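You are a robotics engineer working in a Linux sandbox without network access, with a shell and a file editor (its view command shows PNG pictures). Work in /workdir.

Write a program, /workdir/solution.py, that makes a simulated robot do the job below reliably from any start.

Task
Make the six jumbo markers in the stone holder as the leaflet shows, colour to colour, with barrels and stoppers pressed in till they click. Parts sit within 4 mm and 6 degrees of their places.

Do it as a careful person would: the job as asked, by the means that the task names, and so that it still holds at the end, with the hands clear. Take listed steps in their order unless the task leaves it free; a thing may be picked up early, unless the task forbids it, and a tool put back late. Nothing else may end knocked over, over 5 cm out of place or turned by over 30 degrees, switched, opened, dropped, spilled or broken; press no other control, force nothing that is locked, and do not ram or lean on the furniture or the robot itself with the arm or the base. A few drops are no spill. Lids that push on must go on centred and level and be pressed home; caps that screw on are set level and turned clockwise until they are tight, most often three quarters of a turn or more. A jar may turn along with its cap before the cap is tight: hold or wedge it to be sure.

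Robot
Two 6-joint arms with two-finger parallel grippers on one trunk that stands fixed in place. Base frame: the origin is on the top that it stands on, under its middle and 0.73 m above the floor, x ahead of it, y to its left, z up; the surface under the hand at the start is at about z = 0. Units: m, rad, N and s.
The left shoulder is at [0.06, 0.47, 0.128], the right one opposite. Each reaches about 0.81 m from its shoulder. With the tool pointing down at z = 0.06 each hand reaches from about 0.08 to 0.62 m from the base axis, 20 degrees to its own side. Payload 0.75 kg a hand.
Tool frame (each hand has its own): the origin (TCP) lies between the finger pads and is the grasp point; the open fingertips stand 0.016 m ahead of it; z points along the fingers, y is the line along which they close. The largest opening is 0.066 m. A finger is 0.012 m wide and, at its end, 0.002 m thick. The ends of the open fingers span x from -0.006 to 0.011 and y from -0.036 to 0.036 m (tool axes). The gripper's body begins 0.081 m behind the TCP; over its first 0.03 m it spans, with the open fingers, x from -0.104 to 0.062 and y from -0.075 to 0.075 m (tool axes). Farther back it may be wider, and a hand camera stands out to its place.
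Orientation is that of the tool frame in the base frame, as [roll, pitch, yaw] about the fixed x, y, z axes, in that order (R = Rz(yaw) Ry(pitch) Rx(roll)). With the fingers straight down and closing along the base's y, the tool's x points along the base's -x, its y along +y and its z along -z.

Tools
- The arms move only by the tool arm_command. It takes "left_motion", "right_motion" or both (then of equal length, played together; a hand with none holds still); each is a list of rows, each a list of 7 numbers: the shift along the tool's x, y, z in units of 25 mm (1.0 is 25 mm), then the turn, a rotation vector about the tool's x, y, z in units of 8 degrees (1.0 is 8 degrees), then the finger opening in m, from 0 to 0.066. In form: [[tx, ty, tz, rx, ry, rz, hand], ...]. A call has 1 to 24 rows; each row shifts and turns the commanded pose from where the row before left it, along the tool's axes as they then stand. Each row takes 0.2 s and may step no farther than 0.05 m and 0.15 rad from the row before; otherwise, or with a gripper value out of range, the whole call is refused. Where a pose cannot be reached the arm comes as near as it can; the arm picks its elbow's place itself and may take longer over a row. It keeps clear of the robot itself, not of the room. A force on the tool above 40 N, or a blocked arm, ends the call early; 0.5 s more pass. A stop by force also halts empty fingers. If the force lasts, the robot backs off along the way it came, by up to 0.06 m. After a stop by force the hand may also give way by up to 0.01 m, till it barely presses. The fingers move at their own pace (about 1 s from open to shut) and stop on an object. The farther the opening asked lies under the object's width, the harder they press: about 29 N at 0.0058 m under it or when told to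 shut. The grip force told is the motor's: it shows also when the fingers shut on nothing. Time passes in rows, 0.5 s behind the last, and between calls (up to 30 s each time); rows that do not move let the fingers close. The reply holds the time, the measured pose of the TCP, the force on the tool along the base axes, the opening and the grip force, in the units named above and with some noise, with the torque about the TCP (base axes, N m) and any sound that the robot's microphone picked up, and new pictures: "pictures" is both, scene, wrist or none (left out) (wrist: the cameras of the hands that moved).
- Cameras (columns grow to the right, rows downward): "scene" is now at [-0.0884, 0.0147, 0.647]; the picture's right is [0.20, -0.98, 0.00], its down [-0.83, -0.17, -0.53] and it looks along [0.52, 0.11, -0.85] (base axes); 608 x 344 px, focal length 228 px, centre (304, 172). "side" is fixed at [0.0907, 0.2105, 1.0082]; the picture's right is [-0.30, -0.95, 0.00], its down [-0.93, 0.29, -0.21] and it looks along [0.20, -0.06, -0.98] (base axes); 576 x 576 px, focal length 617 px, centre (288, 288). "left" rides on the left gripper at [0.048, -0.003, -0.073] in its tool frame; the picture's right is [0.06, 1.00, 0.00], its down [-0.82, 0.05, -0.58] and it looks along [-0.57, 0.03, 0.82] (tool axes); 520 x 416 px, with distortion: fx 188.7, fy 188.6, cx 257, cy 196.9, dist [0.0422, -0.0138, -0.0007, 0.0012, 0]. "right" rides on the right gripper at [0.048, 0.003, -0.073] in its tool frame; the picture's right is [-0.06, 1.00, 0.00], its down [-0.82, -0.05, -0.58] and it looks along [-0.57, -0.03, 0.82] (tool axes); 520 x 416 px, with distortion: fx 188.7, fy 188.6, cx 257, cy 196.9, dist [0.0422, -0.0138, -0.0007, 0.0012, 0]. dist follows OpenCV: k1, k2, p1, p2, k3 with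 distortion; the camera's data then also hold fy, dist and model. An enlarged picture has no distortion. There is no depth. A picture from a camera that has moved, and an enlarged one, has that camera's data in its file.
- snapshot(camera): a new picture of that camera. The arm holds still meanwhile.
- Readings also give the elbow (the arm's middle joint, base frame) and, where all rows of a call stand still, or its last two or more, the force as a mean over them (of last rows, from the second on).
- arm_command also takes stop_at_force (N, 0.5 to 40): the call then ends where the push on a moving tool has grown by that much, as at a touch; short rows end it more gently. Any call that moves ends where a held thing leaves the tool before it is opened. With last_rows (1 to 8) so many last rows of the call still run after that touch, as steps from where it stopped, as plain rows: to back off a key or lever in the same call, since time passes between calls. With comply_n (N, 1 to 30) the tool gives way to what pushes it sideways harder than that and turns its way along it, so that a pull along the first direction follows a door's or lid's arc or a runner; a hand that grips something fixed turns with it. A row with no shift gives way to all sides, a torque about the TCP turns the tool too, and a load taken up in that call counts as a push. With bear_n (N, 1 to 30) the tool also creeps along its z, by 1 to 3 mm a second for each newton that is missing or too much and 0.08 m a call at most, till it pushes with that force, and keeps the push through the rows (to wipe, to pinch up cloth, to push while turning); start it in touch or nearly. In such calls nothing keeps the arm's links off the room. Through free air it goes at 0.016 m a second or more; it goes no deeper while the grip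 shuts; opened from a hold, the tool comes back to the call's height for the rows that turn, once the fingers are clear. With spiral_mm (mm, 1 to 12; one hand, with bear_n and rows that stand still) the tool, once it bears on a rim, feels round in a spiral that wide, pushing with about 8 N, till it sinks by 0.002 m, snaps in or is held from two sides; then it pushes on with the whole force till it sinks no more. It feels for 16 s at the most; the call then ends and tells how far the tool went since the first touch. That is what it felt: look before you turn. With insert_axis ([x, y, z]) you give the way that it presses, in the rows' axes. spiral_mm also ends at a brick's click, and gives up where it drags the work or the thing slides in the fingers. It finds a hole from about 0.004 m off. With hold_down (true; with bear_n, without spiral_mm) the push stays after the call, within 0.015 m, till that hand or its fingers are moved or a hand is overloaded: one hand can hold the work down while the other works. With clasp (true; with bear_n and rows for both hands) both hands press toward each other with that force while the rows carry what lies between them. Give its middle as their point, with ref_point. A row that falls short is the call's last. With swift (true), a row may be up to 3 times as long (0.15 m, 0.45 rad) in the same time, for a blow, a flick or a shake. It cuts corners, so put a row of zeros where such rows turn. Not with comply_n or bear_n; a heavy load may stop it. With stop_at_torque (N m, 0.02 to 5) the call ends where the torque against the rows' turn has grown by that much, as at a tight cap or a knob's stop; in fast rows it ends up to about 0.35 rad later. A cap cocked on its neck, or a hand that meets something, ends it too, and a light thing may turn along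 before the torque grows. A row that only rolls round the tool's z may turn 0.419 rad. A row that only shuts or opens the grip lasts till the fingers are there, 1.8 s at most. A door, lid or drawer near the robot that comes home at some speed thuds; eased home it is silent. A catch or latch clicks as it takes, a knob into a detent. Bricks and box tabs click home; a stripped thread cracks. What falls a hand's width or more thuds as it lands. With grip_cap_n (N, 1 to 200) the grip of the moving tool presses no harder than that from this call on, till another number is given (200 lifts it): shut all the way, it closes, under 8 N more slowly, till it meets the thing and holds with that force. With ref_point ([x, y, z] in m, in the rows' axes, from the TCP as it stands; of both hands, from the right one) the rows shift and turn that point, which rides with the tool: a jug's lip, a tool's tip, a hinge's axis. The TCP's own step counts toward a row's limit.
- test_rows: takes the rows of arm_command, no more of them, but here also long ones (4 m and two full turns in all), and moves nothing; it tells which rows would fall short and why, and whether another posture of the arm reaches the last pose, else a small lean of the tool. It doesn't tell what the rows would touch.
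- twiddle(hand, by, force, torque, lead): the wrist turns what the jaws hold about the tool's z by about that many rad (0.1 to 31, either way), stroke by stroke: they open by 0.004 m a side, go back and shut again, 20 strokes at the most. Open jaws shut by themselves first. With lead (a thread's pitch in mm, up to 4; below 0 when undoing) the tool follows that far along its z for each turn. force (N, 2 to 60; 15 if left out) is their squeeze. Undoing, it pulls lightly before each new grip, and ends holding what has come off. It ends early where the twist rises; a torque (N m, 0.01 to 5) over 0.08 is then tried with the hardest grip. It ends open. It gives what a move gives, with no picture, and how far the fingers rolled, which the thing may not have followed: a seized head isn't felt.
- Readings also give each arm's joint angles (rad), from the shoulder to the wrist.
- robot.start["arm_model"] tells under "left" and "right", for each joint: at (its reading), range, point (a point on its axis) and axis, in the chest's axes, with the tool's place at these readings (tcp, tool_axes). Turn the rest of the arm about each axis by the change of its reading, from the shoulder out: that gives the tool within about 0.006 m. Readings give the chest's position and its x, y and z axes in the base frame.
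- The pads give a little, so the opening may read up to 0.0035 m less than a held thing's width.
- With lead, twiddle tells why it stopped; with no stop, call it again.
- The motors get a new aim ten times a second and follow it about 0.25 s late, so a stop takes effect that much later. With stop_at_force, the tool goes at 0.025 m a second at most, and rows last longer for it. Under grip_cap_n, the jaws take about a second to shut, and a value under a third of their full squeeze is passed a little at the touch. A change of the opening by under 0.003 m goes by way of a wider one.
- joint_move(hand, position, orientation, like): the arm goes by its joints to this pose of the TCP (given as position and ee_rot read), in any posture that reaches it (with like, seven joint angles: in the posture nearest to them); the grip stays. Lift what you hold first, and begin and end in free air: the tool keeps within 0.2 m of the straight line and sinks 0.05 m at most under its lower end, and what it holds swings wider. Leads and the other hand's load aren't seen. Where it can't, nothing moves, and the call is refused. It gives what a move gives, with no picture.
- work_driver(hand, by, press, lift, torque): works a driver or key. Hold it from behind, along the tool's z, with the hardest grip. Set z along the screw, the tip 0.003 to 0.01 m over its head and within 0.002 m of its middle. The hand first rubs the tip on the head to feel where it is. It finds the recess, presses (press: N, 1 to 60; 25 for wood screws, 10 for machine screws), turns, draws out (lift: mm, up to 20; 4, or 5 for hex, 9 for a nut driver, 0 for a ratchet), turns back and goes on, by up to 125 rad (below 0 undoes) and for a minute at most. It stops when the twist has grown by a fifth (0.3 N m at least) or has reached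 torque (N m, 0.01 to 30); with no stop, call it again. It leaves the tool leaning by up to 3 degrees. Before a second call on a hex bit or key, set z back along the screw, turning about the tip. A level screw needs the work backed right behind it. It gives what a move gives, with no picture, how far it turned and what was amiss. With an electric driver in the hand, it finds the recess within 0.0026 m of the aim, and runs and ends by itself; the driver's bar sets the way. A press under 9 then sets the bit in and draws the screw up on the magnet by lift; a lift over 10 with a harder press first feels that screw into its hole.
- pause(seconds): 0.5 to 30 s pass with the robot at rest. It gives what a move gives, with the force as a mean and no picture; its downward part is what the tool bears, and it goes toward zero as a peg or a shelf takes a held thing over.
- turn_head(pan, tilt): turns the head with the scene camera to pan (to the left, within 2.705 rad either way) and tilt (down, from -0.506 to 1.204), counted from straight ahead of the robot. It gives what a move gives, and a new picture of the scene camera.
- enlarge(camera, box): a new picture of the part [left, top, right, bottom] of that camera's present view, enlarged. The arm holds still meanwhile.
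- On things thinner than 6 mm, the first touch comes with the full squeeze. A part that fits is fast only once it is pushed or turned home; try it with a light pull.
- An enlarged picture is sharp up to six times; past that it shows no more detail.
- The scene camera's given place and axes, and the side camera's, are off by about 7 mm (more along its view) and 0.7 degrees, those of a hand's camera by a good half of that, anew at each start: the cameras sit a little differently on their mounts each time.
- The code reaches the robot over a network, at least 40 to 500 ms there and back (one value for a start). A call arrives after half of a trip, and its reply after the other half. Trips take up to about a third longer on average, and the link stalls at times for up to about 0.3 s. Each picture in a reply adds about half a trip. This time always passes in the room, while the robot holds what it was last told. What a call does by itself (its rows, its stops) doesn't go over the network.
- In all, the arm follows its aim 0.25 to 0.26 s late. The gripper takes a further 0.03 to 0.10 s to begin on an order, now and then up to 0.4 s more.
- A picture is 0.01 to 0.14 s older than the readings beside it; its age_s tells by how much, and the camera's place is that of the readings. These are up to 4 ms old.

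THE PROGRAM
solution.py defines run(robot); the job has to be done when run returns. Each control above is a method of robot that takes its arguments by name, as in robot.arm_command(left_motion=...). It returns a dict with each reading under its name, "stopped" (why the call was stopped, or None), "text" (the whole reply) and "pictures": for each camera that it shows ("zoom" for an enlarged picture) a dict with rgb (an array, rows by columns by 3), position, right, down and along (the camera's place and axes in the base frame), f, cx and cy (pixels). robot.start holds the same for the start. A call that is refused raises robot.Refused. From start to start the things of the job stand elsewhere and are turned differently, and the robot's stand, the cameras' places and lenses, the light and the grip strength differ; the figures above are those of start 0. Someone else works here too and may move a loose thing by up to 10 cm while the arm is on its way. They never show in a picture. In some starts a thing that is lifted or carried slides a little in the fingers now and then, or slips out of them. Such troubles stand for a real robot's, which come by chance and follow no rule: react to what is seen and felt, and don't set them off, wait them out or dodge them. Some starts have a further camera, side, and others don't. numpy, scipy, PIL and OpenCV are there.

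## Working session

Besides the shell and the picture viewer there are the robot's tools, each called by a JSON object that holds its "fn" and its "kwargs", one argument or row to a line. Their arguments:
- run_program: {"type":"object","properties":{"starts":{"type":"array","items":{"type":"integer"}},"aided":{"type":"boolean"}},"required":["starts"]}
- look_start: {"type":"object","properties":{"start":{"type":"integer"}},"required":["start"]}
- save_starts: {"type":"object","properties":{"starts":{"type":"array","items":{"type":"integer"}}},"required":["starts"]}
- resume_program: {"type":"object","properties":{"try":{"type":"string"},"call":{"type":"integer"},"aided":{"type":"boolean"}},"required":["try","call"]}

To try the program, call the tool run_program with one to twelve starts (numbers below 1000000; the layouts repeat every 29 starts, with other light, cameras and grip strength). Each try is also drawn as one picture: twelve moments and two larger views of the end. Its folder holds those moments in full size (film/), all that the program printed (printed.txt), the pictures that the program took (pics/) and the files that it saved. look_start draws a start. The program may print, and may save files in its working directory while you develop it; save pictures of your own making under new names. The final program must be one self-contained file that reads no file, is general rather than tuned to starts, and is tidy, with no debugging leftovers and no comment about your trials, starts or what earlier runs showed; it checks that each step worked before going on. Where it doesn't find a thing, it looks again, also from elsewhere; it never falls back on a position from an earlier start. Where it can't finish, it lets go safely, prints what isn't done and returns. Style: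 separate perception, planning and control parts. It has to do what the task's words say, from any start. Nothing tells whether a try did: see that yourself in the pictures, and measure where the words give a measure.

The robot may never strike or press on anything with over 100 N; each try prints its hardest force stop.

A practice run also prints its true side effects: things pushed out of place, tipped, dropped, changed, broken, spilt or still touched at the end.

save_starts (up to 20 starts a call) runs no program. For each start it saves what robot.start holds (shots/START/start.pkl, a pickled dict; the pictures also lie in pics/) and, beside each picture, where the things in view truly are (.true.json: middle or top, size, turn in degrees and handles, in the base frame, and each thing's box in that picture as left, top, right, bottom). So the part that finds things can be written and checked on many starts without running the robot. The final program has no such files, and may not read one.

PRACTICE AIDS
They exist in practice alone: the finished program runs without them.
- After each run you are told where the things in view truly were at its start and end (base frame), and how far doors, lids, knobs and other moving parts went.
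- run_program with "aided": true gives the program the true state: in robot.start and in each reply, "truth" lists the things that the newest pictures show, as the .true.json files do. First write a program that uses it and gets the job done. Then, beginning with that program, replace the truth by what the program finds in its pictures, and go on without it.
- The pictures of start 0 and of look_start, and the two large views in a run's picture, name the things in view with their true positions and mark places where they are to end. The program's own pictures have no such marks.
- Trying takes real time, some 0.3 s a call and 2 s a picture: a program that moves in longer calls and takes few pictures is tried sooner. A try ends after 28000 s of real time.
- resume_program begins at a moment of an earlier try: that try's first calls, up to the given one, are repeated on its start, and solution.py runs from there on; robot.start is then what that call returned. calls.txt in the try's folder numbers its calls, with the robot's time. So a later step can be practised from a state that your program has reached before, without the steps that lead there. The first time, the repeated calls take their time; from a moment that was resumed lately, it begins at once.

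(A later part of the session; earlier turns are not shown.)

{"fn": "run_program", "kwargs": {
  "starts": [2005,2008,2010,2011,2013,2014,2017,2018,2020,2021,2022,2023]
}}

```text
start 2005: the program ran to its end; ended at 1233 s after 884 calls; force stops 0; side effects: none; picture: runs/025_start2005/film.png
truly, at the start (base frame, m): stone marker holder middle [0.206, 0.028, 0.02], turned -28.0 degrees; red ink core middle [0.36, -0.309, 0.047], turned -90.0 degrees; orange ink core middle [0.408, -0.31, 0.047], turned -90.0 degrees; yellow ink core middle [0.36, -0.213, 0.047], turned -90.0 degrees; green ink core middle [0.408, -0.262, 0.047], turned -90.0 degrees; blue ink core middle [0.36, -0.261, 0.047], turned -90.0 degrees; purple ink core middle [0.408, -0.214, 0.047], turned -90.0 degrees; red marker barrel middle [0.37, 0.239, 0.071], turned -121.0 degrees; red end stopper middle [0.459, -0.295, 0.011], turned 90.0 degrees; orange marker barrel middle [0.353, 0.305, 0.071], turned -121.0 degrees; orange end stopper middle [0.375, -0.125, 0.011], turned -41.0 degrees; yellow marker barrel middle [0.346, 0.198, 0.071], turned -121.0 degrees; yellow end stopper middle [0.475, -0.247, 0.011], turned 48.0 degrees; green marker barrel middle [0.305, 0.222, 0.071], turned -121.0 degrees; green end stopper middle [0.389, -0.045, 0.011], turned -1.0 degrees; blue marker barrel middle [0.395, 0.28, 0.071], turned -121.0 degrees
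truly, at the end (base frame, m): stone marker holder middle [0.206, 0.028, 0.02], turned -28.0 degrees; red ink core middle [0.113, 0.078, 0.087], turned -52.0 degrees; orange ink core middle [0.15, 0.058, 0.087], turned -45.0 degrees; yellow ink core middle [0.188, 0.039, 0.087], turned -32.0 degrees; green ink core middle [0.225, 0.018, 0.087], turned -78.0 degrees; blue ink core middle [0.263, -0.002, 0.087], turned -94.0 degrees; purple ink core middle [0.297, -0.02, 0.087], turned -62.0 degrees; red marker barrel middle [0.113, 0.078, 0.075], turned -170.0 degrees; red end stopper middle [0.113, 0.078, 0.142], turned 73.0 degrees; orange marker barrel middle [0.15, 0.058, 0.075], turned 134.0 degrees; orange end stopper middle [0.15, 0.058, 0.142], turned -41.0 degrees; yellow marker barrel middle [0.187, 0.038, 0.075], turned 109.0 degrees; yellow end stopper middle [0.187, 0.038, 0.142], turned 134.0 degrees; green marker barrel middle [0.224, 0.019, 0.075], turned 121.0 degrees; green end stopper middle [0.224, 0.019, 0.142], turned 84.0 degrees; blue marker barrel middle [0.262, -0.001, 0.075], turned -141.0 degrees
the green stopper is not where it was; looking again
All six markers are made.

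start 2008: the program ran to its end; ended at 1143 s after 945 calls; force stops 0; side effects: none; picture: runs/025_start2008/film.png
truly, at the start (base frame, m): stone marker holder middle [0.168, 0.159, 0.02], turned -49.0 degrees; red ink core middle [0.349, -0.162, 0.047], turned -93.0 degrees; orange ink core middle [0.397, -0.165, 0.047], turned -93.0 degrees; yellow ink core middle [0.355, -0.066, 0.047], turned -93.0 degrees; green ink core middle [0.4, -0.117, 0.047], turned -93.0 degrees; blue ink core middle [0.352, -0.114, 0.047], turned -93.0 degrees; purple ink core middle [0.403, -0.069, 0.047], turned -93.0 degrees; red marker barrel middle [0.393, 0.322, 0.071], turned -82.0 degrees; red end stopper middle [0.23, -0.006, 0.011], turned 151.0 degrees; orange marker barrel middle [0.339, 0.362, 0.071], turned -82.0 degrees; orange end stopper middle [0.199, -0.15, 0.011], turned 6.0 degrees; yellow marker barrel middle [0.4, 0.274, 0.071], turned -82.0 degrees; yellow end stopper middle [0.334, -0.202, 0.011], turned -23.0 degrees; green marker barrel middle [0.353, 0.267, 0.071], turned -82.0 degrees; green end stopper middle [0.203, -0.072, 0.011], turned -56.0 degrees; blue marker barrel middle [0.386, 0.369, 0.071], turned -82.0 degrees
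truly, at the end (base frame, m): stone marker holder middle [0.168, 0.159, 0.02], turned -49.0 degrees; red ink core middle [0.1, 0.238, 0.087], turned -52.0 degrees; orange ink core middle [0.126, 0.208, 0.087], turned -110.0 degrees; yellow ink core middle [0.154, 0.176, 0.087], turned -71.0 degrees; green ink core middle [0.182, 0.142, 0.087], turned -100.0 degrees; blue ink core middle [0.21, 0.111, 0.087], turned -70.0 degrees; purple ink core middle [0.237, 0.08, 0.087], turned -101.0 degrees; red marker barrel middle [0.1, 0.239, 0.075], turned -173.0 degrees; red end stopper middle [0.1, 0.239, 0.142], turned 129.0 degrees; orange marker barrel middle [0.127, 0.207, 0.075], turned -138.0 degrees; orange end stopper middle [0.126, 0.207, 0.142], turned -10.0 degrees; yellow marker barrel middle [0.154, 0.175, 0.075], turned 100.0 degrees; yellow end stopper middle [0.155, 0.176, 0.142], turned -16.0 degrees; green marker barrel middle [0.182, 0.143, 0.075], turned -52.0 degrees; green end stopper middle [0.182, 0.143, 0.142], turned -78.0 degrees; blue marker barrel middle [0.209, 0.111, 0.075], turned -136.0 degrees
there is no way to take the yellow stopper where it seems to be; looking again
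All six markers are made.

start 2010: the program ran to its end; ended at 1963 s after 1220 calls; force stops 0; side effects: none; picture: runs/025_start2010/film.png
truly, at the start (base frame, m): stone marker holder middle [0.283, 0.05, 0.02], turned -90.0 degrees; red ink core middle [0.284, -0.25, 0.047], turned -87.0 degrees; orange ink core middle [0.332, -0.248, 0.047], turned -87.0 degrees; yellow ink core middle [0.279, -0.154, 0.047], turned -87.0 degrees; green ink core middle [0.329, -0.2, 0.047], turned -87.0 degrees; blue ink core middle [0.281, -0.202, 0.047], turned -87.0 degrees; purple ink core middle [0.326, -0.152, 0.047], turned -87.0 degrees; red marker barrel middle [0.196, 0.308, 0.071], turned -127.0 degrees; red end stopper middle [0.208, -0.022, 0.011], turned -105.0 degrees; orange marker barrel middle [0.187, 0.375, 0.071], turned -127.0 degrees; orange end stopper middle [0.256, -0.313, 0.011], turned -33.0 degrees; yellow marker barrel middle [0.167, 0.27, 0.071], turned -127.0 degrees; yellow end stopper middle [0.347, -0.063, 0.011], turned -105.0 degrees; green marker barrel middle [0.129, 0.299, 0.071], turned -127.0 degrees; green end stopper middle [0.406, 0.03, 0.011], turned -19.0 degrees; blue marker barrel middle [0.225, 0.346, 0.071], turned -127.0 degrees
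truly, at the end (base frame, m): stone marker holder middle [0.283, 0.05, 0.02], turned -90.0 degrees; red ink core middle [0.283, 0.156, 0.087], turned -107.0 degrees; orange ink core middle [0.283, 0.113, 0.087], turned -106.0 degrees; yellow ink core middle [0.284, 0.072, 0.087], turned -39.0 degrees; green ink core middle [0.284, 0.03, 0.087], turned -110.0 degrees; blue ink core middle [0.283, -0.013, 0.087], turned -51.0 degrees; purple ink core middle [0.283, -0.054, 0.087], turned -47.0 degrees; red marker barrel middle [0.283, 0.155, 0.075], turned -146.0 degrees; red end stopper middle [0.283, 0.155, 0.142], turned -120.0 degrees; orange marker barrel middle [0.283, 0.114, 0.075], turned 14.0 degrees; orange end stopper middle [0.283, 0.114, 0.142], turned -79.0 degrees; yellow marker barrel middle [0.283, 0.071, 0.075], turned -142.0 degrees; yellow end stopper middle [0.283, 0.071, 0.142], turned 167.0 degrees; green marker barrel middle [0.283, 0.03, 0.075], turned -89.0 degrees; green end stopper middle [0.284, 0.03, 0.142], turned -58.0 degrees; blue marker barrel middle [0.283, -0.012, 0.075], turned -155.0 degrees
the right hand met something on its way down; looking again
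the right hand met something on its way down; looking again
the right hand met something on its way down; looking again
the right hand met something on its way down; looking again
the right hand met something on its way down; looking again
the right hand met something on its way down; looking again
the right hand met something on its way down; looking again
the right hand met something on its way down; looking again
the right hand met something on its way down; looking again
the right hand met something on its way down; looking again
the right hand met something on its way down; looking again
the right hand met something on its way down; looking again
the right hand met something on its way down; looking again
the right hand met something on its way down; looking again
the right hand met something on its way down; looking again
the right hand met something on its way down; looking again
Not fitted: purple stopper
dev limit

start 2011: the program ran to its end; ended at 897 s after 849 calls; force stops 0; side effects: none; picture: runs/025_start2011/film.png
truly, at the start (base frame, m): stone marker holder middle [0.167, 0.11, 0.02], turned 108.0 degrees; red ink core middle [0.314, -0.205, 0.047], turned -84.0 degrees; orange ink core middle [0.361, -0.199, 0.047], turned -84.0 degrees; yellow ink core middle [0.303, -0.109, 0.047], turned -84.0 degrees; green ink core middle [0.356, -0.152, 0.047], turned -84.0 degrees; blue ink core middle [0.309, -0.157, 0.047], turned -84.0 degrees; purple ink core middle [0.351, -0.104, 0.047], turned -84.0 degrees; red marker barrel middle [0.357, 0.276, 0.071], turned -77.0 degrees; red end stopper middle [0.361, -0.29, 0.01], turned 5.0 degrees; orange marker barrel middle [0.299, 0.312, 0.071], turned -77.0 degrees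; orange end stopper middle [0.28, 0.145, 0.011], turned -143.0 degrees; yellow marker barrel middle [0.367, 0.229, 0.071], turned -77.0 degrees; yellow end stopper middle [0.279, 0.107, 0.011], turned -17.0 degrees; green marker barrel middle [0.32, 0.218, 0.071], turned -77.0 degrees; green end stopper middle [0.466, -0.176, 0.011], turned 101.0 degrees; blue marker barrel middle [0.346, 0.323, 0.071], turned -77.0 degrees
truly, at the end (base frame, m): stone marker holder middle [0.167, 0.11, 0.02], turned 108.0 degrees; red ink core middle [0.2, 0.01, 0.087], turned -81.0 degrees; orange ink core middle [0.187, 0.049, 0.087], turned -18.0 degrees; yellow ink core middle [0.174, 0.089, 0.087], turned -87.0 degrees; green ink core middle [0.16, 0.131, 0.087], turned -80.0 degrees; blue ink core middle [0.148, 0.169, 0.087], turned -83.0 degrees; purple ink core middle [0.134, 0.21, 0.087], turned -73.0 degrees; red marker barrel middle [0.2, 0.01, 0.075], turned -66.0 degrees; red end stopper middle [0.2, 0.011, 0.142], turned -26.0 degrees; orange marker barrel middle [0.187, 0.05, 0.075], turned -105.0 degrees; orange end stopper middle [0.187, 0.049, 0.142], turned -115.0 degrees; yellow marker barrel middle [0.174, 0.09, 0.075], turned -143.0 degrees; yellow end stopper middle [0.174, 0.089, 0.142], turned -13.0 degrees; green marker barrel middle [0.161, 0.13, 0.075], turned -90.0 degrees; green end stopper middle [0.161, 0.131, 0.142], turned 180.0 degrees; blue marker barrel middle [0.148, 0.169, 0.075], turned -128.0 degrees
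All six markers are made.

start 2013: the program ran to its end; ended at 976 s after 872 calls; force stops 0; side effects: none; picture: runs/025_start2013/film.png
truly, at the start (base frame, m): stone marker holder middle [0.201, 0.151, 0.02], turned 180.0 degrees; red ink core middle [0.352, -0.142, 0.047], turned -91.0 degrees; orange ink core middle [0.4, -0.143, 0.047], turned -91.0 degrees; yellow ink core middle [0.354, -0.046, 0.047], turned -91.0 degrees; green ink core middle [0.401, -0.095, 0.047], turned -91.0 degrees; blue ink core middle [0.353, -0.094, 0.047], turned -91.0 degrees; purple ink core middle [0.402, -0.047, 0.047], turned -91.0 degrees; red marker barrel middle [0.382, 0.378, 0.071], turned -91.0 degrees; red end stopper middle [0.37, 0.093, 0.011], turned -49.0 degrees; orange marker barrel middle [0.335, 0.427, 0.071], turned -91.0 degrees; orange end stopper middle [0.472, -0.09, 0.011], turned -166.0 degrees; yellow marker barrel middle [0.381, 0.33, 0.071], turned -91.0 degrees; yellow end stopper middle [0.178, -0.155, 0.011], turned 162.0 degrees; green marker barrel middle [0.333, 0.331, 0.071], turned -91.0 degrees; green end stopper middle [0.201, -0.082, 0.011], turned 54.0 degrees; blue marker barrel middle [0.383, 0.426, 0.071], turned -91.0 degrees
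truly, at the end (base frame, m): stone marker holder middle [0.201, 0.151, 0.02], turned 180.0 degrees; red ink core middle [0.306, 0.149, 0.087], turned -29.0 degrees; orange ink core middle [0.264, 0.151, 0.087], turned -94.0 degrees; yellow ink core middle [0.221, 0.151, 0.087], turned -82.0 degrees; green ink core middle [0.181, 0.151, 0.087], turned -108.0 degrees; blue ink core middle [0.138, 0.151, 0.087], turned -101.0 degrees; purple ink core middle [0.095, 0.153, 0.087], turned -94.0 degrees; red marker barrel middle [0.306, 0.15, 0.075], turned -177.0 degrees; red end stopper middle [0.306, 0.15, 0.142], turned 36.0 degrees; orange marker barrel middle [0.264, 0.151, 0.075], turned -107.0 degrees; orange end stopper middle [0.265, 0.151, 0.142], turned 173.0 degrees; yellow marker barrel middle [0.222, 0.151, 0.075], turned -101.0 degrees; yellow end stopper middle [0.222, 0.151, 0.142], turned -135.0 degrees; green marker barrel middle [0.18, 0.151, 0.075], turned -142.0 degrees; green end stopper middle [0.18, 0.151, 0.142], turned 34.0 degrees; blue marker barrel middle [0.138, 0.151, 0.075], turned -125.0 degrees
the left hand met something on its way down; looking again
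the yellow stopper is not where it was; looking again
All six markers are made.

start 2014: the program ran to its end; ended at 1044 s after 973 calls; force stops 0; side effects: none; picture: runs/025_start2014/film.png
truly, at the start (base frame, m): stone marker holder middle [0.195, 0.065, 0.02], turned 104.0 degrees; red ink core middle [0.288, -0.283, 0.047], turned -102.0 degrees; orange ink core middle [0.335, -0.292, 0.047], turned -102.0 degrees; yellow ink core middle [0.307, -0.189, 0.047], turned -102.0 degrees; green ink core middle [0.344, -0.245, 0.047], turned -102.0 degrees; blue ink core middle [0.297, -0.236, 0.047], turned -102.0 degrees; purple ink core middle [0.354, -0.198, 0.047], turned -102.0 degrees; red marker barrel middle [0.232, 0.32, 0.071], turned -116.0 degrees; red end stopper middle [0.367, 0.019, 0.011], turned 26.0 degrees; orange marker barrel middle [0.209, 0.384, 0.071], turned -116.0 degrees; orange end stopper middle [0.18, -0.301, 0.011], turned 138.0 degrees; yellow marker barrel middle [0.211, 0.277, 0.071], turned -116.0 degrees; yellow end stopper middle [0.464, -0.265, 0.011], turned -85.0 degrees; green marker barrel middle [0.168, 0.297, 0.071], turned -116.0 degrees; green end stopper middle [0.369, -0.025, 0.011], turned -57.0 degrees; blue marker barrel middle [0.252, 0.363, 0.071], turned -116.0 degrees
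truly, at the end (base frame, m): stone marker holder middle [0.195, 0.065, 0.02], turned 104.0 degrees; red ink core middle [0.219, -0.037, 0.087], turned -38.0 degrees; orange ink core middle [0.21, 0.003, 0.087], turned -88.0 degrees; yellow ink core middle [0.2, 0.044, 0.087], turned -116.0 degrees; green ink core middle [0.191, 0.084, 0.087], turned -93.0 degrees; blue ink core middle [0.179, 0.127, 0.087], turned -127.0 degrees; purple ink core middle [0.17, 0.167, 0.087], turned -110.0 degrees; red marker barrel middle [0.22, -0.037, 0.075], turned -153.0 degrees; red end stopper middle [0.22, -0.037, 0.142], turned 25.0 degrees; orange marker barrel middle [0.21, 0.004, 0.075], turned -138.0 degrees; orange end stopper middle [0.21, 0.004, 0.142], turned 161.0 degrees; yellow marker barrel middle [0.2, 0.045, 0.075], turned -141.0 degrees; yellow end stopper middle [0.2, 0.044, 0.142], turned -61.0 degrees; green marker barrel middle [0.19, 0.085, 0.075], turned -169.0 degrees; green end stopper middle [0.19, 0.085, 0.142], turned -59.0 degrees; blue marker barrel middle [0.18, 0.127, 0.075], turned -154.0 degrees
All six markers are made.

start 2017: the program ran to its end; ended at 1121 s after 876 calls; force stops 0; side effects: none; picture: runs/025_start2017/film.png
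truly, at the start (base frame, m): stone marker holder middle [0.219, 0.117, 0.02], turned -12.0 degrees; red ink core middle [0.347, -0.153, 0.047], turned -90.0 degrees; orange ink core middle [0.395, -0.153, 0.047], turned -90.0 degrees; yellow ink core middle [0.347, -0.057, 0.047], turned -90.0 degrees; green ink core middle [0.395, -0.105, 0.047], turned -90.0 degrees; blue ink core middle [0.347, -0.105, 0.047], turned -90.0 degrees; purple ink core middle [0.395, -0.057, 0.047], turned -90.0 degrees; red marker barrel middle [0.333, 0.433, 0.071], turned -64.0 degrees; red end stopper middle [0.48, -0.104, 0.011], turned -137.0 degrees; orange marker barrel middle [0.269, 0.455, 0.071], turned -64.0 degrees; orange end stopper middle [0.266, -0.206, 0.011], turned 37.0 degrees; yellow marker barrel middle [0.354, 0.39, 0.071], turned -64.0 degrees; yellow end stopper middle [0.157, 0.016, 0.011], turned 163.0 degrees; green marker barrel middle [0.312, 0.369, 0.071], turned -64.0 degrees; green end stopper middle [0.305, -0.007, 0.011], turned 149.0 degrees; blue marker barrel middle [0.312, 0.476, 0.071], turned -64.0 degrees
truly, at the end (base frame, m): stone marker holder middle [0.219, 0.117, 0.02], turned -12.0 degrees; red ink core middle [0.117, 0.14, 0.087], turned -83.0 degrees; orange ink core middle [0.158, 0.131, 0.087], turned -7.0 degrees; yellow ink core middle [0.199, 0.12, 0.087], turned -94.0 degrees; green ink core middle [0.239, 0.114, 0.087], turned -116.0 degrees; blue ink core middle [0.281, 0.104, 0.087], turned -88.0 degrees; purple ink core middle [0.323, 0.094, 0.087], turned -72.0 degrees; red marker barrel middle [0.116, 0.139, 0.075], turned -161.0 degrees; red end stopper middle [0.116, 0.14, 0.142], turned -53.0 degrees; orange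 marker barrel middle [0.158, 0.13, 0.075], turned 157.0 degrees; orange end stopper middle [0.159, 0.13, 0.142], turned 7.0 degrees; yellow marker barrel middle [0.199, 0.121, 0.075], turned 139.0 degrees; yellow end stopper middle [0.199, 0.121, 0.142], turned -165.0 degrees; green marker barrel middle [0.24, 0.113, 0.075], turned -157.0 degrees; green end stopper middle [0.24, 0.114, 0.142], turned -158.0 degrees; blue marker barrel middle [0.281, 0.103, 0.075], turned 140.0 degrees
the left hand met something on its way down; looking again
All six markers are made.

start 2018: the program ran to its end; ended at 1194 s after 1039 calls; force stops 0; side effects: none; picture: runs/025_start2018/film.png
truly, at the start (base frame, m): stone marker holder middle [0.256, 0.208, 0.02], turned -28.0 degrees; red ink core middle [0.312, -0.146, 0.047], turned -89.0 degrees; orange ink core middle [0.36, -0.146, 0.047], turned -89.0 degrees; yellow ink core middle [0.311, -0.05, 0.047], turned -89.0 degrees; green ink core middle [0.36, -0.098, 0.047], turned -89.0 degrees; blue ink core middle [0.312, -0.098, 0.047], turned -89.0 degrees; purple ink core middle [0.359, -0.05, 0.047], turned -89.0 degrees; red marker barrel middle [0.31, 0.403, 0.071], turned -102.0 degrees; red end stopper middle [0.31, -0.183, 0.011], turned 43.0 degrees; orange marker barrel middle [0.273, 0.459, 0.071], turned -102.0 degrees; orange end stopper middle [0.154, 0.071, 0.011], turned 85.0 degrees; yellow marker barrel middle [0.3, 0.356, 0.071], turned -102.0 degrees; yellow end stopper middle [0.424, 0.129, 0.011], turned 122.0 degrees; green marker barrel middle [0.253, 0.365, 0.071], turned -102.0 degrees; green end stopper middle [0.485, -0.106, 0.011], turned 136.0 degrees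; blue marker barrel middle [0.32, 0.45, 0.071], turned -102.0 degrees
truly, at the end (base frame, m): stone marker holder middle [0.256, 0.208, 0.02], turned -28.0 degrees; red ink core middle [0.165, 0.257, 0.087], turned -77.0 degrees; orange ink core middle [0.201, 0.237, 0.087], turned -112.0 degrees; yellow ink core middle [0.238, 0.217, 0.087], turned -89.0 degrees; green ink core middle [0.275, 0.197, 0.087], turned -63.0 degrees; blue ink core middle [0.311, 0.178, 0.087], turned -63.0 degrees; purple ink core middle [0.35, 0.157, 0.087], turned -80.0 degrees; red marker barrel middle [0.164, 0.257, 0.075], turned -163.0 degrees; red end stopper middle [0.164, 0.256, 0.142], turned -6.0 degrees; orange marker barrel middle [0.201, 0.237, 0.075], turned -127.0 degrees; orange end stopper middle [0.201, 0.237, 0.142], turned 95.0 degrees; yellow marker barrel middle [0.238, 0.217, 0.075], turned 120.0 degrees; yellow end stopper middle [0.238, 0.217, 0.142], turned -138.0 degrees; green marker barrel middle [0.274, 0.197, 0.075], turned 109.0 degrees; green end stopper middle [0.275, 0.196, 0.142], turned 134.0 degrees; blue marker barrel middle [0.312, 0.178, 0.075], turned 94.0 degrees
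All six markers are made.

start 2020: the program ran to its end; ended at 1277 s after 918 calls; force stops 0; side effects: none; picture: runs/025_start2020/film.png
truly, at the start (base frame, m): stone marker holder middle [0.36, 0.127, 0.02], turned 86.0 degrees; red ink core middle [0.343, -0.164, 0.047], turned -86.0 degrees; orange ink core middle [0.391, -0.161, 0.047], turned -86.0 degrees; yellow ink core middle [0.337, -0.068, 0.047], turned -86.0 degrees; green ink core middle [0.388, -0.113, 0.047], turned -86.0 degrees; blue ink core middle [0.34, -0.116, 0.047], turned -86.0 degrees; purple ink core middle [0.385, -0.065, 0.047], turned -86.0 degrees; red marker barrel middle [0.331, 0.42, 0.071], turned -104.0 degrees; red end stopper middle [0.445, -0.192, 0.011], turned -69.0 degrees; orange marker barrel middle [0.297, 0.478, 0.071], turned -104.0 degrees; orange end stopper middle [0.16, 0.104, 0.011], turned -110.0 degrees; yellow marker barrel middle [0.32, 0.373, 0.071], turned -104.0 degrees; yellow end stopper middle [0.282, 0.032, 0.011], turned 41.0 degrees; green marker barrel middle [0.273, 0.385, 0.071], turned -104.0 degrees; green end stopper middle [0.168, -0.2, 0.011], turned 119.0 degrees; blue marker barrel middle [0.343, 0.466, 0.071], turned -104.0 degrees
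truly, at the end (base frame, m): stone marker holder middle [0.36, 0.127, 0.02], turned 86.0 degrees; red ink core middle [0.352, 0.023, 0.087], turned -118.0 degrees; orange ink core middle [0.357, 0.064, 0.087], turned -84.0 degrees; yellow ink core middle [0.36, 0.106, 0.087], turned -65.0 degrees; green ink core middle [0.363, 0.148, 0.087], turned -53.0 degrees; blue ink core middle [0.366, 0.189, 0.087], turned -46.0 degrees; purple ink core middle [0.369, 0.232, 0.087], turned -77.0 degrees; red marker barrel middle [0.353, 0.023, 0.075], turned -156.0 degrees; red end stopper middle [0.353, 0.023, 0.142], turned -112.0 degrees; orange marker barrel middle [0.356, 0.064, 0.075], turned -143.0 degrees; orange end stopper middle [0.356, 0.064, 0.142], turned -39.0 degrees; yellow marker barrel middle [0.359, 0.107, 0.075], turned -131.0 degrees; yellow end stopper middle [0.359, 0.107, 0.142], turned 35.0 degrees; green marker barrel middle [0.362, 0.148, 0.075], turned -146.0 degrees; green end stopper middle [0.363, 0.147, 0.142], turned 150.0 degrees; blue marker barrel middle [0.366, 0.19, 0.076], turned -159.0 degrees
the purple stopper is not where it was; looking again
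All six markers are made.

start 2021: the program ran to its end; ended at 964 s after 843 calls; force stops 0; side effects: none; picture: runs/025_start2021/film.png
truly, at the start (base frame, m): stone marker holder middle [0.285, 0.075, 0.02], turned -92.0 degrees; red ink core middle [0.325, -0.287, 0.047], turned -92.0 degrees; orange ink core middle [0.373, -0.288, 0.047], turned -92.0 degrees; yellow ink core middle [0.328, -0.191, 0.047], turned -92.0 degrees; green ink core middle [0.375, -0.24, 0.047], turned -92.0 degrees; blue ink core middle [0.327, -0.239, 0.047], turned -92.0 degrees; purple ink core middle [0.376, -0.193, 0.047], turned -92.0 degrees; red marker barrel middle [0.25, 0.323, 0.071], turned -99.0 degrees; red end stopper middle [0.272, -0.327, 0.011], turned -41.0 degrees; orange marker barrel middle [0.211, 0.378, 0.071], turned -99.0 degrees; orange end stopper middle [0.185, -0.113, 0.011], turned 80.0 degrees; yellow marker barrel middle [0.243, 0.276, 0.071], turned -99.0 degrees; yellow end stopper middle [0.447, -0.254, 0.011], turned -139.0 degrees; green marker barrel middle [0.195, 0.284, 0.071], turned -99.0 degrees; green end stopper middle [0.36, 0.013, 0.011], turned 62.0 degrees; blue marker barrel middle [0.258, 0.37, 0.071], turned -99.0 degrees
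truly, at the end (base frame, m): stone marker holder middle [0.285, 0.075, 0.02], turned -92.0 degrees; red ink core middle [0.289, 0.181, 0.087], turned -120.0 degrees; orange ink core middle [0.288, 0.139, 0.087], turned -99.0 degrees; yellow ink core middle [0.285, 0.097, 0.087], turned -31.0 degrees; green ink core middle [0.285, 0.054, 0.087], turned -84.0 degrees; blue ink core middle [0.284, 0.012, 0.087], turned -98.0 degrees; purple ink core middle [0.281, -0.029, 0.087], turned -89.0 degrees; red marker barrel middle [0.289, 0.18, 0.075], turned -140.0 degrees; red end stopper middle [0.289, 0.18, 0.142], turned -51.0 degrees; orange marker barrel middle [0.288, 0.138, 0.075], turned -22.0 degrees; orange end stopper middle [0.288, 0.137, 0.142], turned 79.0 degrees; yellow marker barrel middle [0.286, 0.096, 0.075], turned -143.0 degrees; yellow end stopper middle [0.286, 0.096, 0.142], turned -161.0 degrees; green marker barrel middle [0.284, 0.054, 0.075], turned -130.0 degrees; green end stopper middle [0.285, 0.053, 0.142], turned 113.0 degrees; blue marker barrel middle [0.283, 0.012, 0.075], turned -138.0 degrees
All six markers are made.

start 2022: the program ran to its end; ended at 1434 s after 959 calls; force stops 0; side effects: none; picture: runs/025_start2022/film.png
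truly, at the start (base frame, m): stone marker holder middle [0.25, 0.089, 0.02], turned 41.0 degrees; red ink core middle [0.347, -0.253, 0.047], turned -90.0 degrees; orange ink core middle [0.395, -0.253, 0.047], turned -90.0 degrees; yellow ink core middle [0.347, -0.157, 0.047], turned -90.0 degrees; green ink core middle [0.395, -0.205, 0.047], turned -90.0 degrees; blue ink core middle [0.347, -0.205, 0.047], turned -90.0 degrees; purple ink core middle [0.395, -0.157, 0.047], turned -90.0 degrees; red marker barrel middle [0.223, 0.337, 0.071], turned -68.0 degrees; red end stopper middle [0.398, -0.058, 0.011], turned -26.0 degrees; orange marker barrel middle [0.16, 0.364, 0.071], turned -68.0 degrees; orange end stopper middle [0.459, -0.284, 0.011], turned -18.0 degrees; yellow marker barrel middle [0.241, 0.293, 0.071], turned -68.0 degrees; yellow end stopper middle [0.421, -0.099, 0.011], turned 33.0 degrees; green marker barrel middle [0.196, 0.275, 0.071], turned -68.0 degrees; green end stopper middle [0.317, -0.117, 0.011], turned -136.0 degrees; blue marker barrel middle [0.205, 0.382, 0.071], turned -68.0 degrees
truly, at the end (base frame, m): stone marker holder middle [0.25, 0.089, 0.02], turned 41.0 degrees; red ink core middle [0.171, 0.021, 0.087], turned -18.0 degrees; orange ink core middle [0.202, 0.047, 0.087], turned -50.0 degrees; yellow ink core middle [0.233, 0.076, 0.087], turned -17.0 degrees; green ink core middle [0.266, 0.103, 0.087], turned -89.0 degrees; blue ink core middle [0.297, 0.13, 0.087], turned -106.0 degrees; purple ink core middle [0.331, 0.157, 0.087], turned -137.0 degrees; red marker barrel middle [0.171, 0.02, 0.075], turned -67.0 degrees; red end stopper middle [0.171, 0.02, 0.142], turned 17.0 degrees; orange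 marker barrel middle [0.202, 0.048, 0.075], turned -166.0 degrees; orange end stopper middle [0.202, 0.048, 0.142], turned -18.0 degrees; yellow marker barrel middle [0.234, 0.075, 0.075], turned -88.0 degrees; yellow end stopper middle [0.234, 0.075, 0.142], turned 8.0 degrees; green marker barrel middle [0.266, 0.103, 0.075], turned -112.0 degrees; green end stopper middle [0.266, 0.103, 0.142], turned -110.0 degrees; blue marker barrel middle [0.298, 0.13, 0.075], turned -125.0 degrees
the purple ink core does not show in its place; looking again
All six markers are made.

start 2023: the program ran to its end; ended at 1495 s after 1203 calls; force stops 0; side effects: none; picture: runs/025_start2023/film.png
truly, at the start (base frame, m): stone marker holder middle [0.188, 0.072, 0.02], turned 113.0 degrees; red ink core middle [0.358, -0.239, 0.047], turned -91.0 degrees; orange ink core middle [0.406, -0.239, 0.047], turned -91.0 degrees; yellow ink core middle [0.359, -0.143, 0.047], turned -91.0 degrees; green ink core middle [0.406, -0.191, 0.047], turned -91.0 degrees; blue ink core middle [0.358, -0.191, 0.047], turned -91.0 degrees; purple ink core middle [0.407, -0.143, 0.047], turned -91.0 degrees; red marker barrel middle [0.245, 0.309, 0.071], turned -113.0 degrees; red end stopper middle [0.415, 0.021, 0.011], turned -80.0 degrees; orange marker barrel middle [0.22, 0.372, 0.071], turned -113.0 degrees; orange end stopper middle [0.475, -0.27, 0.011], turned -127.0 degrees; yellow marker barrel middle [0.227, 0.264, 0.071], turned -113.0 degrees; yellow end stopper middle [0.2, -0.125, 0.011], turned -153.0 degrees; green marker barrel middle [0.183, 0.283, 0.071], turned -113.0 degrees; green end stopper middle [0.34, -0.309, 0.011], turned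 -65.0 degrees; blue marker barrel middle [0.264, 0.353, 0.071], turned -113.0 degrees
truly, at the end (base frame, m): stone marker holder middle [0.188, 0.072, 0.02], turned 113.0 degrees; red ink core middle [0.23, -0.025, 0.087], turned -77.0 degrees; orange ink core middle [0.213, 0.015, 0.087], turned -58.0 degrees; yellow ink core middle [0.196, 0.053, 0.087], turned -41.0 degrees; green ink core middle [0.18, 0.091, 0.087], turned -87.0 degrees; blue ink core middle [0.162, 0.13, 0.087], turned -77.0 degrees; purple ink core middle [0.147, 0.168, 0.087], turned -89.0 degrees; red marker barrel middle [0.23, -0.024, 0.075], turned -154.0 degrees; red end stopper middle [0.23, -0.024, 0.142], turned -101.0 degrees; orange marker barrel middle [0.213, 0.014, 0.075], turned -134.0 degrees; orange end stopper middle [0.214, 0.014, 0.142], turned -91.0 degrees; yellow marker barrel middle [0.196, 0.053, 0.075], turned -151.0 degrees; yellow end stopper middle [0.196, 0.053, 0.142], turned 135.0 degrees; green marker barrel middle [0.179, 0.092, 0.075], turned -163.0 degrees; green end stopper middle [0.179, 0.093, 0.142], turned -38.0 degrees; blue marker barrel middle [0.163, 0.13, 0.075], turned -163.0 degrees
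the holder is not where it was; looking again
the holder is not where it was; looking again
the holder is not where it was; looking again
the holder is not where it was; looking again
the holder is not where it was; looking again
the holder is not where it was; looking again
the holder is not where it was; looking again
the holder is not where it was; looking again
the holder is not where it was; looking again
the holder is not where it was; looking again
the holder is not where it was; looking again
the holder is not where it was; looking again
the holder is not where it was; looking again
the holder is not where it was; looking again
the holder is not where it was; looking again
All six markers are made.
```

```bash
cd /workdir; python3 dev/summ.py $(ls runs | grep ^025_) | cut -c1-420; cat dev/ev.sh dev/tr.sh
```

```text
025_start2005
   barr re:s d32 f11 z140.3 | or:s d30 f10 z140.7 | ye:s d31 f8 z140.7 | gr:s d32 f15 z140.1 | bl:s d31 f12 z140.6 | pu:s d32 f7 z140.4
   ink re: d34 f1 z140.3 | or: d33 f0 z140.7 | ye: d35 f1 z140.3 | gr: d34 f1 z140.0 | bl: d34 f2 z140.3 | pu: d33 f0 z140.2
   stop re:s d9 f4 z152.2 | or:s d9 f4 z152.5 r1 | ye:s d9 f4 z151.8 r2 | gr:s d9 f4 z152.0 r2 | bl:s d9 f3 z152.2 | pu:s d9 f5 z151.9
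    #743 TROUBLE the green stopper is not where it was 
025_start2008
   barr re:s d30 f10 z140.7 | or:s d30 f11 z140.9 | ye:s d30 f17 z140.9 | gr:s d30 f15 z140.7 | bl:s d31 f8 z140.8 | pu:s d31 f12 z140.6
   ink re: d36 f0 z140.8 | or: d35 f0 z140.9 | ye: d35 f0 z141.1 | gr: d36 f1 z140.2 | bl: d37 f1 z140.9 | pu: d36 f0 z140.6
   stop re:s d10 f11 z152.8 r2 | or:s d8 f2 z152.7 r1 | ye:s d8 f5 z152.4 r1 | gr:s d9 f4 z152.0 | bl:s d9 f5 z152.7 | pu:s d9 f3 z152.5 r2
    #323 relay red ink; #754 NOWAY yellow stopper [ 0.33 -0.2   0.01] [-0.06  1.   -0.  ]; #754 SEEK yellow stopper [ 0.33 -0.21  0.01]
025_start2010
   barr re:s d30 f10 z140.8 | or:s d31 f13 z140.9 | ye:s d30 f11 z140.9 | gr:s d30 f13 z140.8 | bl:s d30 f8 z140.8 | pu:s d30 f12 z140.7
   ink re: d35 f0 z140.6 r2 | or: d35 f1 z141.2 | ye: d34 f0 z140.9 | gr: d34 f1 z140.0 | bl: d35 f2 z140.6 | pu: d37 f0 z140.5
   stop re:s d9 f7 z153.0 | or:s d10 f12 z153.2 r1 | ye:s d9 f4 z152.4 | gr:s d9 f7 z151.7 | bl:s d9 f5 z152.7 r1
    #856 TROUBLE the right hand met something on its way down ; #879 TROUBLE the right hand met something on its way down ; #903 TROUBLE the right hand met something on its way down ; #927 TROUBLE the right hand met something on its way down ; #951 TROUBLE the right hand met something on its way down ; #974 TROUBLE the right hand met something on its way down ; #998 TROUBLE the right hand met something on its way dow
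025_start2011
   barr re:s d31 f10 z140.6 | or:s d30 f8 z140.8 | ye:s d31 f10 z141.0 | gr:s d31 f8 z140.6 | bl:s d30 f9 z141.0 | pu:s d31 f14 z140.9
   ink re: d35 f1 z140.5 | or: d34 f1 z140.7 | ye: d38 f1 z141.0 | gr: d36 f0 z140.5 r1 | bl: d33 f1 z140.6 | pu: d35 f0 z140.6
   stop re:s d8 f6 z151.4 | or:s d8 f3 z152.4 | ye:s d9 f2 z153.1 r1 | gr:s d8 f5 z152.6 r1 | bl:s d9 f4 z152.3 | pu:s d9 f8 z152.4 r1
    
025_start2013
   barr re:s d31 f12 z140.5 | or:s d30 f9 z141.0 | ye:s d31 f10 z140.6 | gr:s d30 f10 z140.5 | bl:s d31 f10 z140.4 | pu:s d31 f13 z140.4
   ink re: d34 f1 z140.3 r1 | or: d34 f0 z141.3 | ye: d37 f1 z140.6 | gr: d38 f0 z140.4 | bl: d33 f1 z140.0 | pu: d36 f2 z140.2
   stop re:s d8 f6 z151.9 | or:s d9 f7 z153.0 | ye:s d8 f3 z152.2 r1 | gr:s d8 f5 z151.9 | bl:s d8 f6 z151.9 | pu:s d8 f3 z152.5
    #428 TROUBLE the left hand met something on its way down ; #701 TROUBLE the yellow stopper is not where it was 
025_start2014
   barr re:s d30 f8 z140.6 | or:s d30 f7 z140.9 | ye:s d30 f10 z141.0 | gr:s d31 f14 z140.6 | bl:s d30 f10 z140.8 | pu:s d30 f8 z140.9
   ink re: d36 f1 z140.2 | or: d35 f2 z140.6 | ye: d35 f0 z140.9 | gr: d34 f0 z140.3 | bl: d36 f2 z140.6 r1 | pu: d33 f0 z141.1 r1
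   stop re:s d8 f8 z152.0 | or:s d9 f4 z152.4 | ye:s d10 f5 z152.7 r1 | gr: d8 f24 z152.0 | gr: d8 f25 z152.2 | gr:s d9 f8 z151.9 | bl:s d8 f4 z152.4 r1 | pu:s d9 f3 z152.8
    
025_start2017
   barr re:s d31 f10 z140.4 | or:s d30 f8 z140.8 | ye:s d30 f15 z140.8 | gr:s d31 f14 z140.4 | bl:s d30 f16 z140.5 | pu:s d30 f9 z140.3
   ink re: d34 f1 z140.3 r1 | or: d37 f2 z140.6 | ye: d37 f1 z140.8 | gr: d36 f2 z140.6 r1 | bl: d38 f1 z140.7 | pu: d34 f0 z140.4
   stop re:s d8 f4 z152.2 | or:s d9 f6 z152.1 | ye:s d10 f1 z152.8 | gr:s d9 f6 z152.4 r2 | bl:s d10 f6 z153.0 | pu:s d8 f2 z152.2
    #436 TROUBLE the left hand met something on its way down 
025_start2018
   barr re:s d31 f17 z140.7 | or:s d31 f11 z140.9 | ye:s d30 f9 z141.1 | gr:s d30 f7 z140.8 | bl:s d31 f12 z140.7 | pu:s d29 f8 z140.7
   ink re: d37 f0 z140.4 | or: d37 f1 z140.9 | ye: d38 f1 z141.3 | gr: d38 f2 z140.6 | bl: d37 f1 z140.7 | pu: d34 f0 z140.8
   stop re:s d9 f7 z152.4 | or:s d10 f3 z153.1 | ye:s d10 f8 z153.6 | gr:s d11 f17 z152.8 r1 | bl:s d9 f4 z152.8 r1 | pu:s d9 f6 z152.6
    #377 relay orange ink; #664 relay red stopper; #853 REPLAN put; #888 REPLAN put; #973 REPLAN put
025_start2020
   barr re:s d31 f12 z140.7 | or:s d31 f10 z140.8 | ye:s d31 f10 z140.8 | gr:s d31 f7 z140.6 | bl:s d30 f8 z141.0 | pu:s d31 f11 z140.7
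   ink re: d37 f1 z140.4 | or: d33 f0 z140.8 | ye: d35 f0 z140.8 | gr: d39 f2 z140.3 | bl: d34 f1 z141.1 | pu: d34 f2 z140.4
   stop re:s d9 f19 z152.4 | or:s d10 f8 z152.4 r1 | ye:s d10 f7 z152.3 | gr:s d9 f5 z151.9 r1 | bl:s d9 f5 z153.1 | pu:s d9 f7 z152.5 r1
    #817 TROUBLE the purple stopper is not where it was ; #844 relay purple stopper
025_start2021
   barr re:s d31 f10 z140.5 | or:s d30 f9 z140.7 | ye:s d30 f9 z140.9 | gr:s d31 f16 z140.6 | bl:s d29 f8 z140.7 | pu:s d31 f10 z140.4
   ink re: d39 f0 z140.5 | or: d35 f1 z141.1 | ye: d36 f0 z140.9 | gr: d34 f1 z139.9 | bl: d37 f0 z140.7 | pu: d34 f0 z140.3
   stop re:s d10 f11 z153.1 r1 | or:s d8 f4 z152.8 | ye:s d9 f4 z152.3 | gr:s d9 f5 z152.2 | bl:s d8 f2 z152.5 | pu:s d9 f7 z152.2
    
025_start2022
   barr re:s d31 f9 z140.5 | or:s d31 f13 z140.7 | ye:s d31 f11 z140.6 | gr:s d31 f10 z140.4 | bl:s d31 f12 z140.4 | pu:s d30 f7 z140.3
   ink re: d33 f1 z140.2 | or: d39 f0 z140.5 | ye: d34 f0 z140.6 | gr: d35 f2 z140.1 | bl: d35 f2 z140.8 r1
   stop re:s d10 f6 z151.9 | or:s d9 f8 z152.7 r1 | ye:s d10 f4 z152.9 r1 | gr:s d9 f12 z152.2 | bl: d8 f24 z153.5 | bl:s d8 f7 z152.2 | pu:s d8 f4 z152.2
    #571 TROUBLE the purple ink core does not show in its place ; #578 SEEK purple ink core [0.34 0.15 0.19]; #898 REPLAN put
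025_start2023
   barr re:s d31 f13 z140.6 | or:s d30 f8 z140.9 | ye:s d30 f9 z141.1 | gr:s d30 f10 z140.6 | bl:s d31 f11 z140.8 | pu:s d31 f16 z140.8
   ink re: d34 f1 z140.3 | or: d33 f1 z140.7 | ye: d36 f1 z141.1 | gr: d34 f1 z140.5 | bl: d36 f2 z141.0 | pu: d37 f4 z140.9 r1
   stop re:s d8 f18 z151.9 | or: d8 f26 z153.0 r1 | or:s d8 f5 z152.7 | ye:s d8 f2 z152.9 | gr:s d8 f4 z152.2 r2 | bl:s d8 f4 z152.6 | pu:s d9 f3 z152.4
    #585 REPLAN put; #592 TROUBLE the holder is not where it was ; #605 TROUBLE the holder is not where it was ; #618 TROUBLE the holder is not where it was ; #631 TROUBLE the holder is not where it was ; #644 TROUBLE the holder is not where it was ; #657 TROUBLE the holder is not where it was ; #670 TROUBLE the holder is not where it was ; #683 TROUBLE the holder is not where it was ; #696 TROUBLE the holder is not 
#!/bin/bash
# ev.sh run first count : events with call numbers
awk '/^ +\[[lr] #/{split($2,a,"#"); c=a[2]} /^  LOOK|^SURVEY/{c=substr($2,2)} /^(TAKE|PUT|DROPPED|TROUBLE|REPLAN|SEEK|NOWAY|  took|  SEATED)/{print c, $0}' /workdir/runs/$1/trace.txt | sed 's/np.float64//g; s/\([0-9]\.[0-9][0-9]\)[0-9]*/\1/g; s/  */ /g' | cut -c1-105 | awk -v f=$2 '$1>=f' | head -${3:-40}
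#!/bin/bash
# tr.sh run pattern before after
grep -v '   loose' /workdir/runs/$1/trace.txt | grep -B${3:-10} -A${4:-0} -m${5:-9} "$2" | sed 's/np.float64//g' | cut -c1-175
```

View /workdir/runs/025_start2010/film.png

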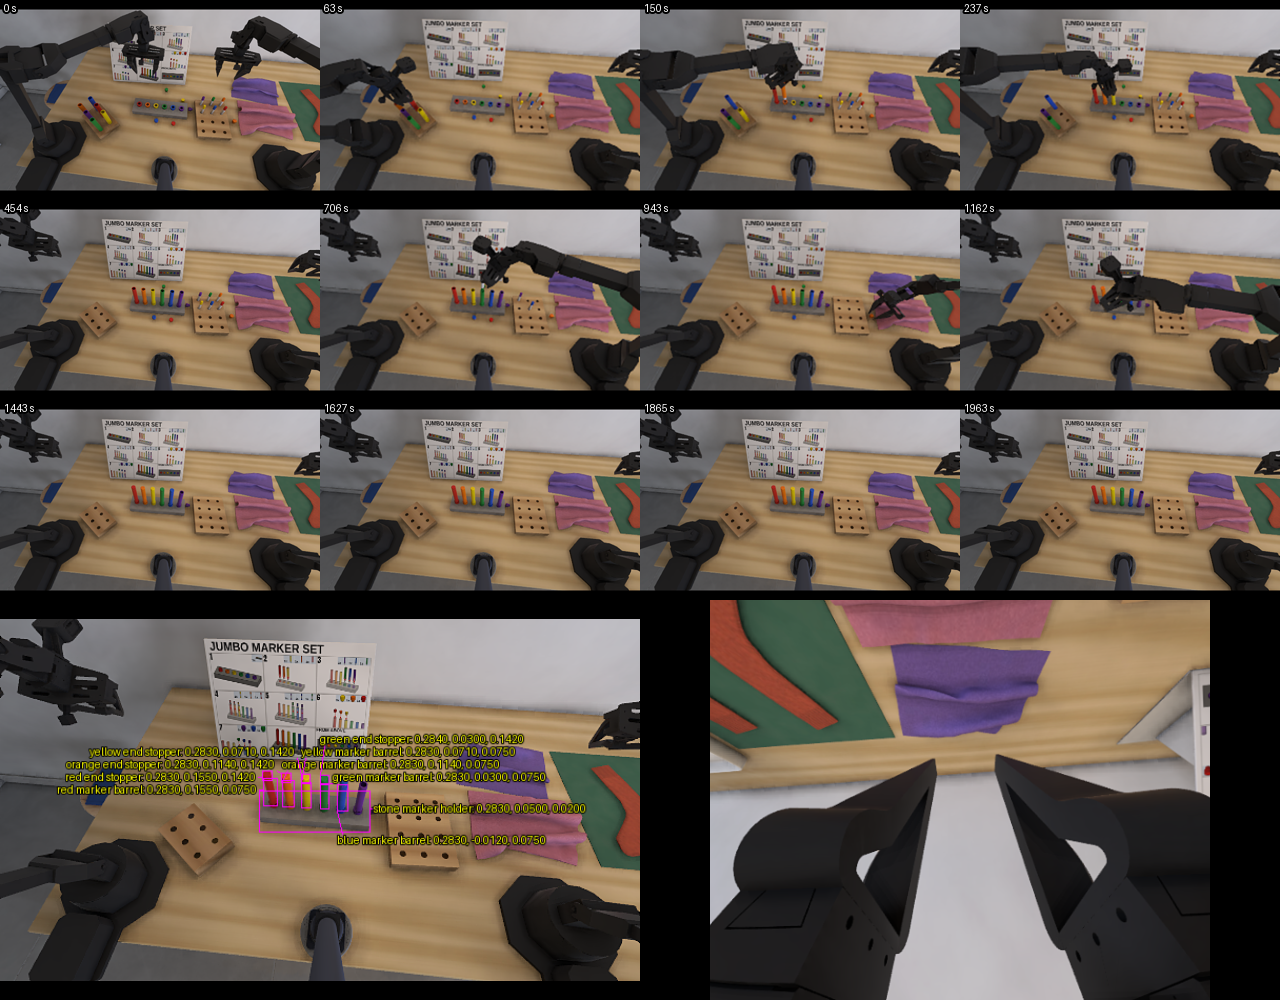

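```bash
cd /workdir && dev/ev.sh 025_start2010 835 12; dev/tr.sh 025_start2010 "TROUBLE" 42 0 1
```

```text
839 SEATED blue stopper [ 61.78 -0.1 152.74] [-0. 0. 1.]
839 TAKE purple stopper right 13.9 [ 0.3 -0.09 0.01] [-0.01 1. -0. ]
856 TROUBLE the right hand met something on its way down 
864 TAKE purple stopper right 16.9 [ 0.3 -0.09 0.01] [-0.01 1. -0. ]
879 TROUBLE the right hand met something on its way down 
887 TAKE purple stopper right 19.3 [ 0.3 -0.09 0.01] [-0.01 1. -0. ]
903 TROUBLE the right hand met something on its way down 
911 TAKE purple stopper right 21.1 [ 0.3 -0.09 0.01] [-0.01 1. -0. ]
927 TROUBLE the right hand met something on its way down 
935 TAKE purple stopper right 22.6 [ 0.3 -0.09 0.01] [-0.02 1. -0. ]
951 TROUBLE the right hand met something on its way down 
959 TAKE purple stopper right 25.1 [ 0.3 -0.09 0.01] [-0.01 1. -0. ]
  depth 3.9 push 0.0 tip [-0.77  0.16 -3.9 ] top [-0.79  0.37 -3.91]
      [r #833 t=1212.0 n=1 p=[281.9 -15.  159.5] e=[0.07 1.05 4.93] a=0.6 f=[0.8 0.9 3.1] w=17.5]  
  depth 6.8 push 0.9 tip [-0.77  0.06 -6.8 ] top [-0.8   0.27 -6.81]
      [r #834 t=1213.2 n=1 p=[282.2 -13.9 158. ] e=[0.   2.2  6.43] a=0.8 f=[0.  0.4 5. ] w=17.5]  
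  depth 8.3 push 2.8 tip [-0.41  1.28 -8.28] top [-0.48  1.4  -8.28]
      [r #835 t=1214.3 n=1 p=[282.7 -14.  157.1] e=[0.15 3.23 8.44] a=1.2 f=[-0.7 -0.2  6.9] w=17.5]  heard: snap
  depth 9.2 push 4.7 tip [ 0.08  1.19 -9.18] top [ 0.01  1.3  -9.18]
      [r #836 t=1215.4 n=1 p=[282.8 -14.  157.1] e=[0.97 2.05 4.93] a=0.8 f=[-1.6  0.   7. ] w=17.5]  
      [r #837 t=1216.7 n=1 p=[282.  -14.  156.7] e=[0.17 2.05 4.53] a=0.5 f=[-0.2  0.5  2.3] w=33.4]  
      [r #838 t=1217.8 n=1 p=[281.3 -15.5 179.6] e=[ -0.53   0.55 -14.39] a=1.3 f=[ 0.2  0.9 -3.5] w=33.4]  
  LOOK #839 right span 0.006
    locate holder 435 0.89 [-0.34 -0.09  1.35] [-0.04  0.08  0.04] 1
  offset right [0.43 4.61 2.64] [-0.56 -0.54  6.34]
    measure blue stopper 50 0.94 [-0.42  1.13  0.28] [0. 0. 1.]
  SEATED blue stopper [ 61.78  -0.1  152.74] [-0.  0.  1.]
CLICKS blue stopper [2, 2, 2, 2, 2, 1] True
TAKE purple stopper right 13.9 [ 0.3  -0.09  0.01] [-0.01  1.   -0.  ]
      [r #840 t=1222.8 n=1 p=[281.7 -17.  193.4] e=[  0.4  -1.5 -11.2] a=1.3 f=[-0.3 -0.7 -3.3] w=33.4]  
      [r #841 t=1228.6 n=31 p=[302.1 -92.8 194.5] e=[ 3.09 24.37 -7.66] a=33.8 f=[4.3 5.5 1. ] w=33.4]  
      [r #842 t=1231.0 n=31 p=[ 300.7 -114.   198.7] e=[ 1.69  3.17 -3.46] a=0.6 f=[4.4 5.5 1. ] w=33.4]  
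      [r #843 t=1232.7 n=4 p=[ 299.6 -114.7  107.3] e=[0.59 2.47 5.32] a=0.6 f=[-0.1  1.2  3. ] w=33.4]  
  LOOK #844 right span 0.016
    locate core rack 17 0.53 [-2.73  3.35  2.26] [-1.    0.1   0.01] 1
  found purple stopper 0.87 [0.87, 0.85, 0.7, 0.68, 0.59, 0.24]
      [r #845 t=1235.0 n=1 p=[ 301.2 -107.2  107.3] e=[ 0.14 -1.59 -0.05] a=0.4 f=[-3.  -4.4 -1.7] w=33.4]  
      [r #846 t=1236.3 n=2 p=[ 303.3 -103.1   68.6] e=[2.24 2.51 5.54] a=0.7 f=[1.7 0.8 1.8] w=33.4]  
  LOOK #847 right span 0.006
    locate core rack 8 1.0 [ 0.04 -1.02  0.38] [-0.04  0.    0.  ] 1
    measure purple stopper 70 0.88 [-0.53 -0.62 -4.55] [-0.04  1.   -0.03]
  eased [ 1. -1.] -1.284390035060045 -4.996850562192853
      [r #848 t=1238.4 n=1 p=[ 299.7 -108.5   48.8] e=[0.44 2.63 5.62] a=0.8 f=[1.3 0.  1.7] w=33.4]  
      [r #849 t=1239.5 n=1 p=[ 300.7 -108.7   38.4] e=[-0.03  2.77  5.18] a=0.5 f=[0.4 1.7 2.6] w=33.4]  
      [r #850 t=1240.6 n=1 p=[ 300.7 -108.6   34.8] e=[-0.37  2.94  5.81] a=0.5 f=[0.3 0.9 4.3] w=33.4]  
      [r #851 t=1241.7 n=1 p=[ 301.  -108.8   32.5] e=[-0.4   2.86  5.76] a=0.5 f=[0.2 1.1 2.1] w=33.4]  
      [r #852 t=1242.8 n=1 p=[ 301.9 -109.3   29.9] e=[0.31 2.38 5.16] a=0.4 f=[0.3 1.3 2.3] w=33.4]  
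  lowered 0 [-0.5   0.47  0.82]
  LOOK #853 right span 0.006
    locate core rack 0 0.0 [0. 0. 0.] [0. 0. 0.] 1
    measure purple stopper 83 0.85 [ 0.2   0.04 -0.92] [-0.03  1.   -0.02]
      [r #854 t=1244.8 n=1 p=[ 302.  -108.9   20.6] e=[0.66 2.58 5.62] a=0.5 f=[0.6 0.5 2.3] w=33.4]  
      [r #855 t=1245.9 n=1 p=[ 302.6 -109.3   16.8] e=[1.54 2.19 6.45] a=0.6 f=[1.  0.7 2.7] w=33.4]  
      [r #856 t=1247.0 n=1 p=[ 302.8 -109.    15.2] e=[2.84 2.14 7.39] a=0.7 f=[ 0.3 -2.5  9.9] w=33.7]  
TROUBLE the right hand met something on its way down 
```

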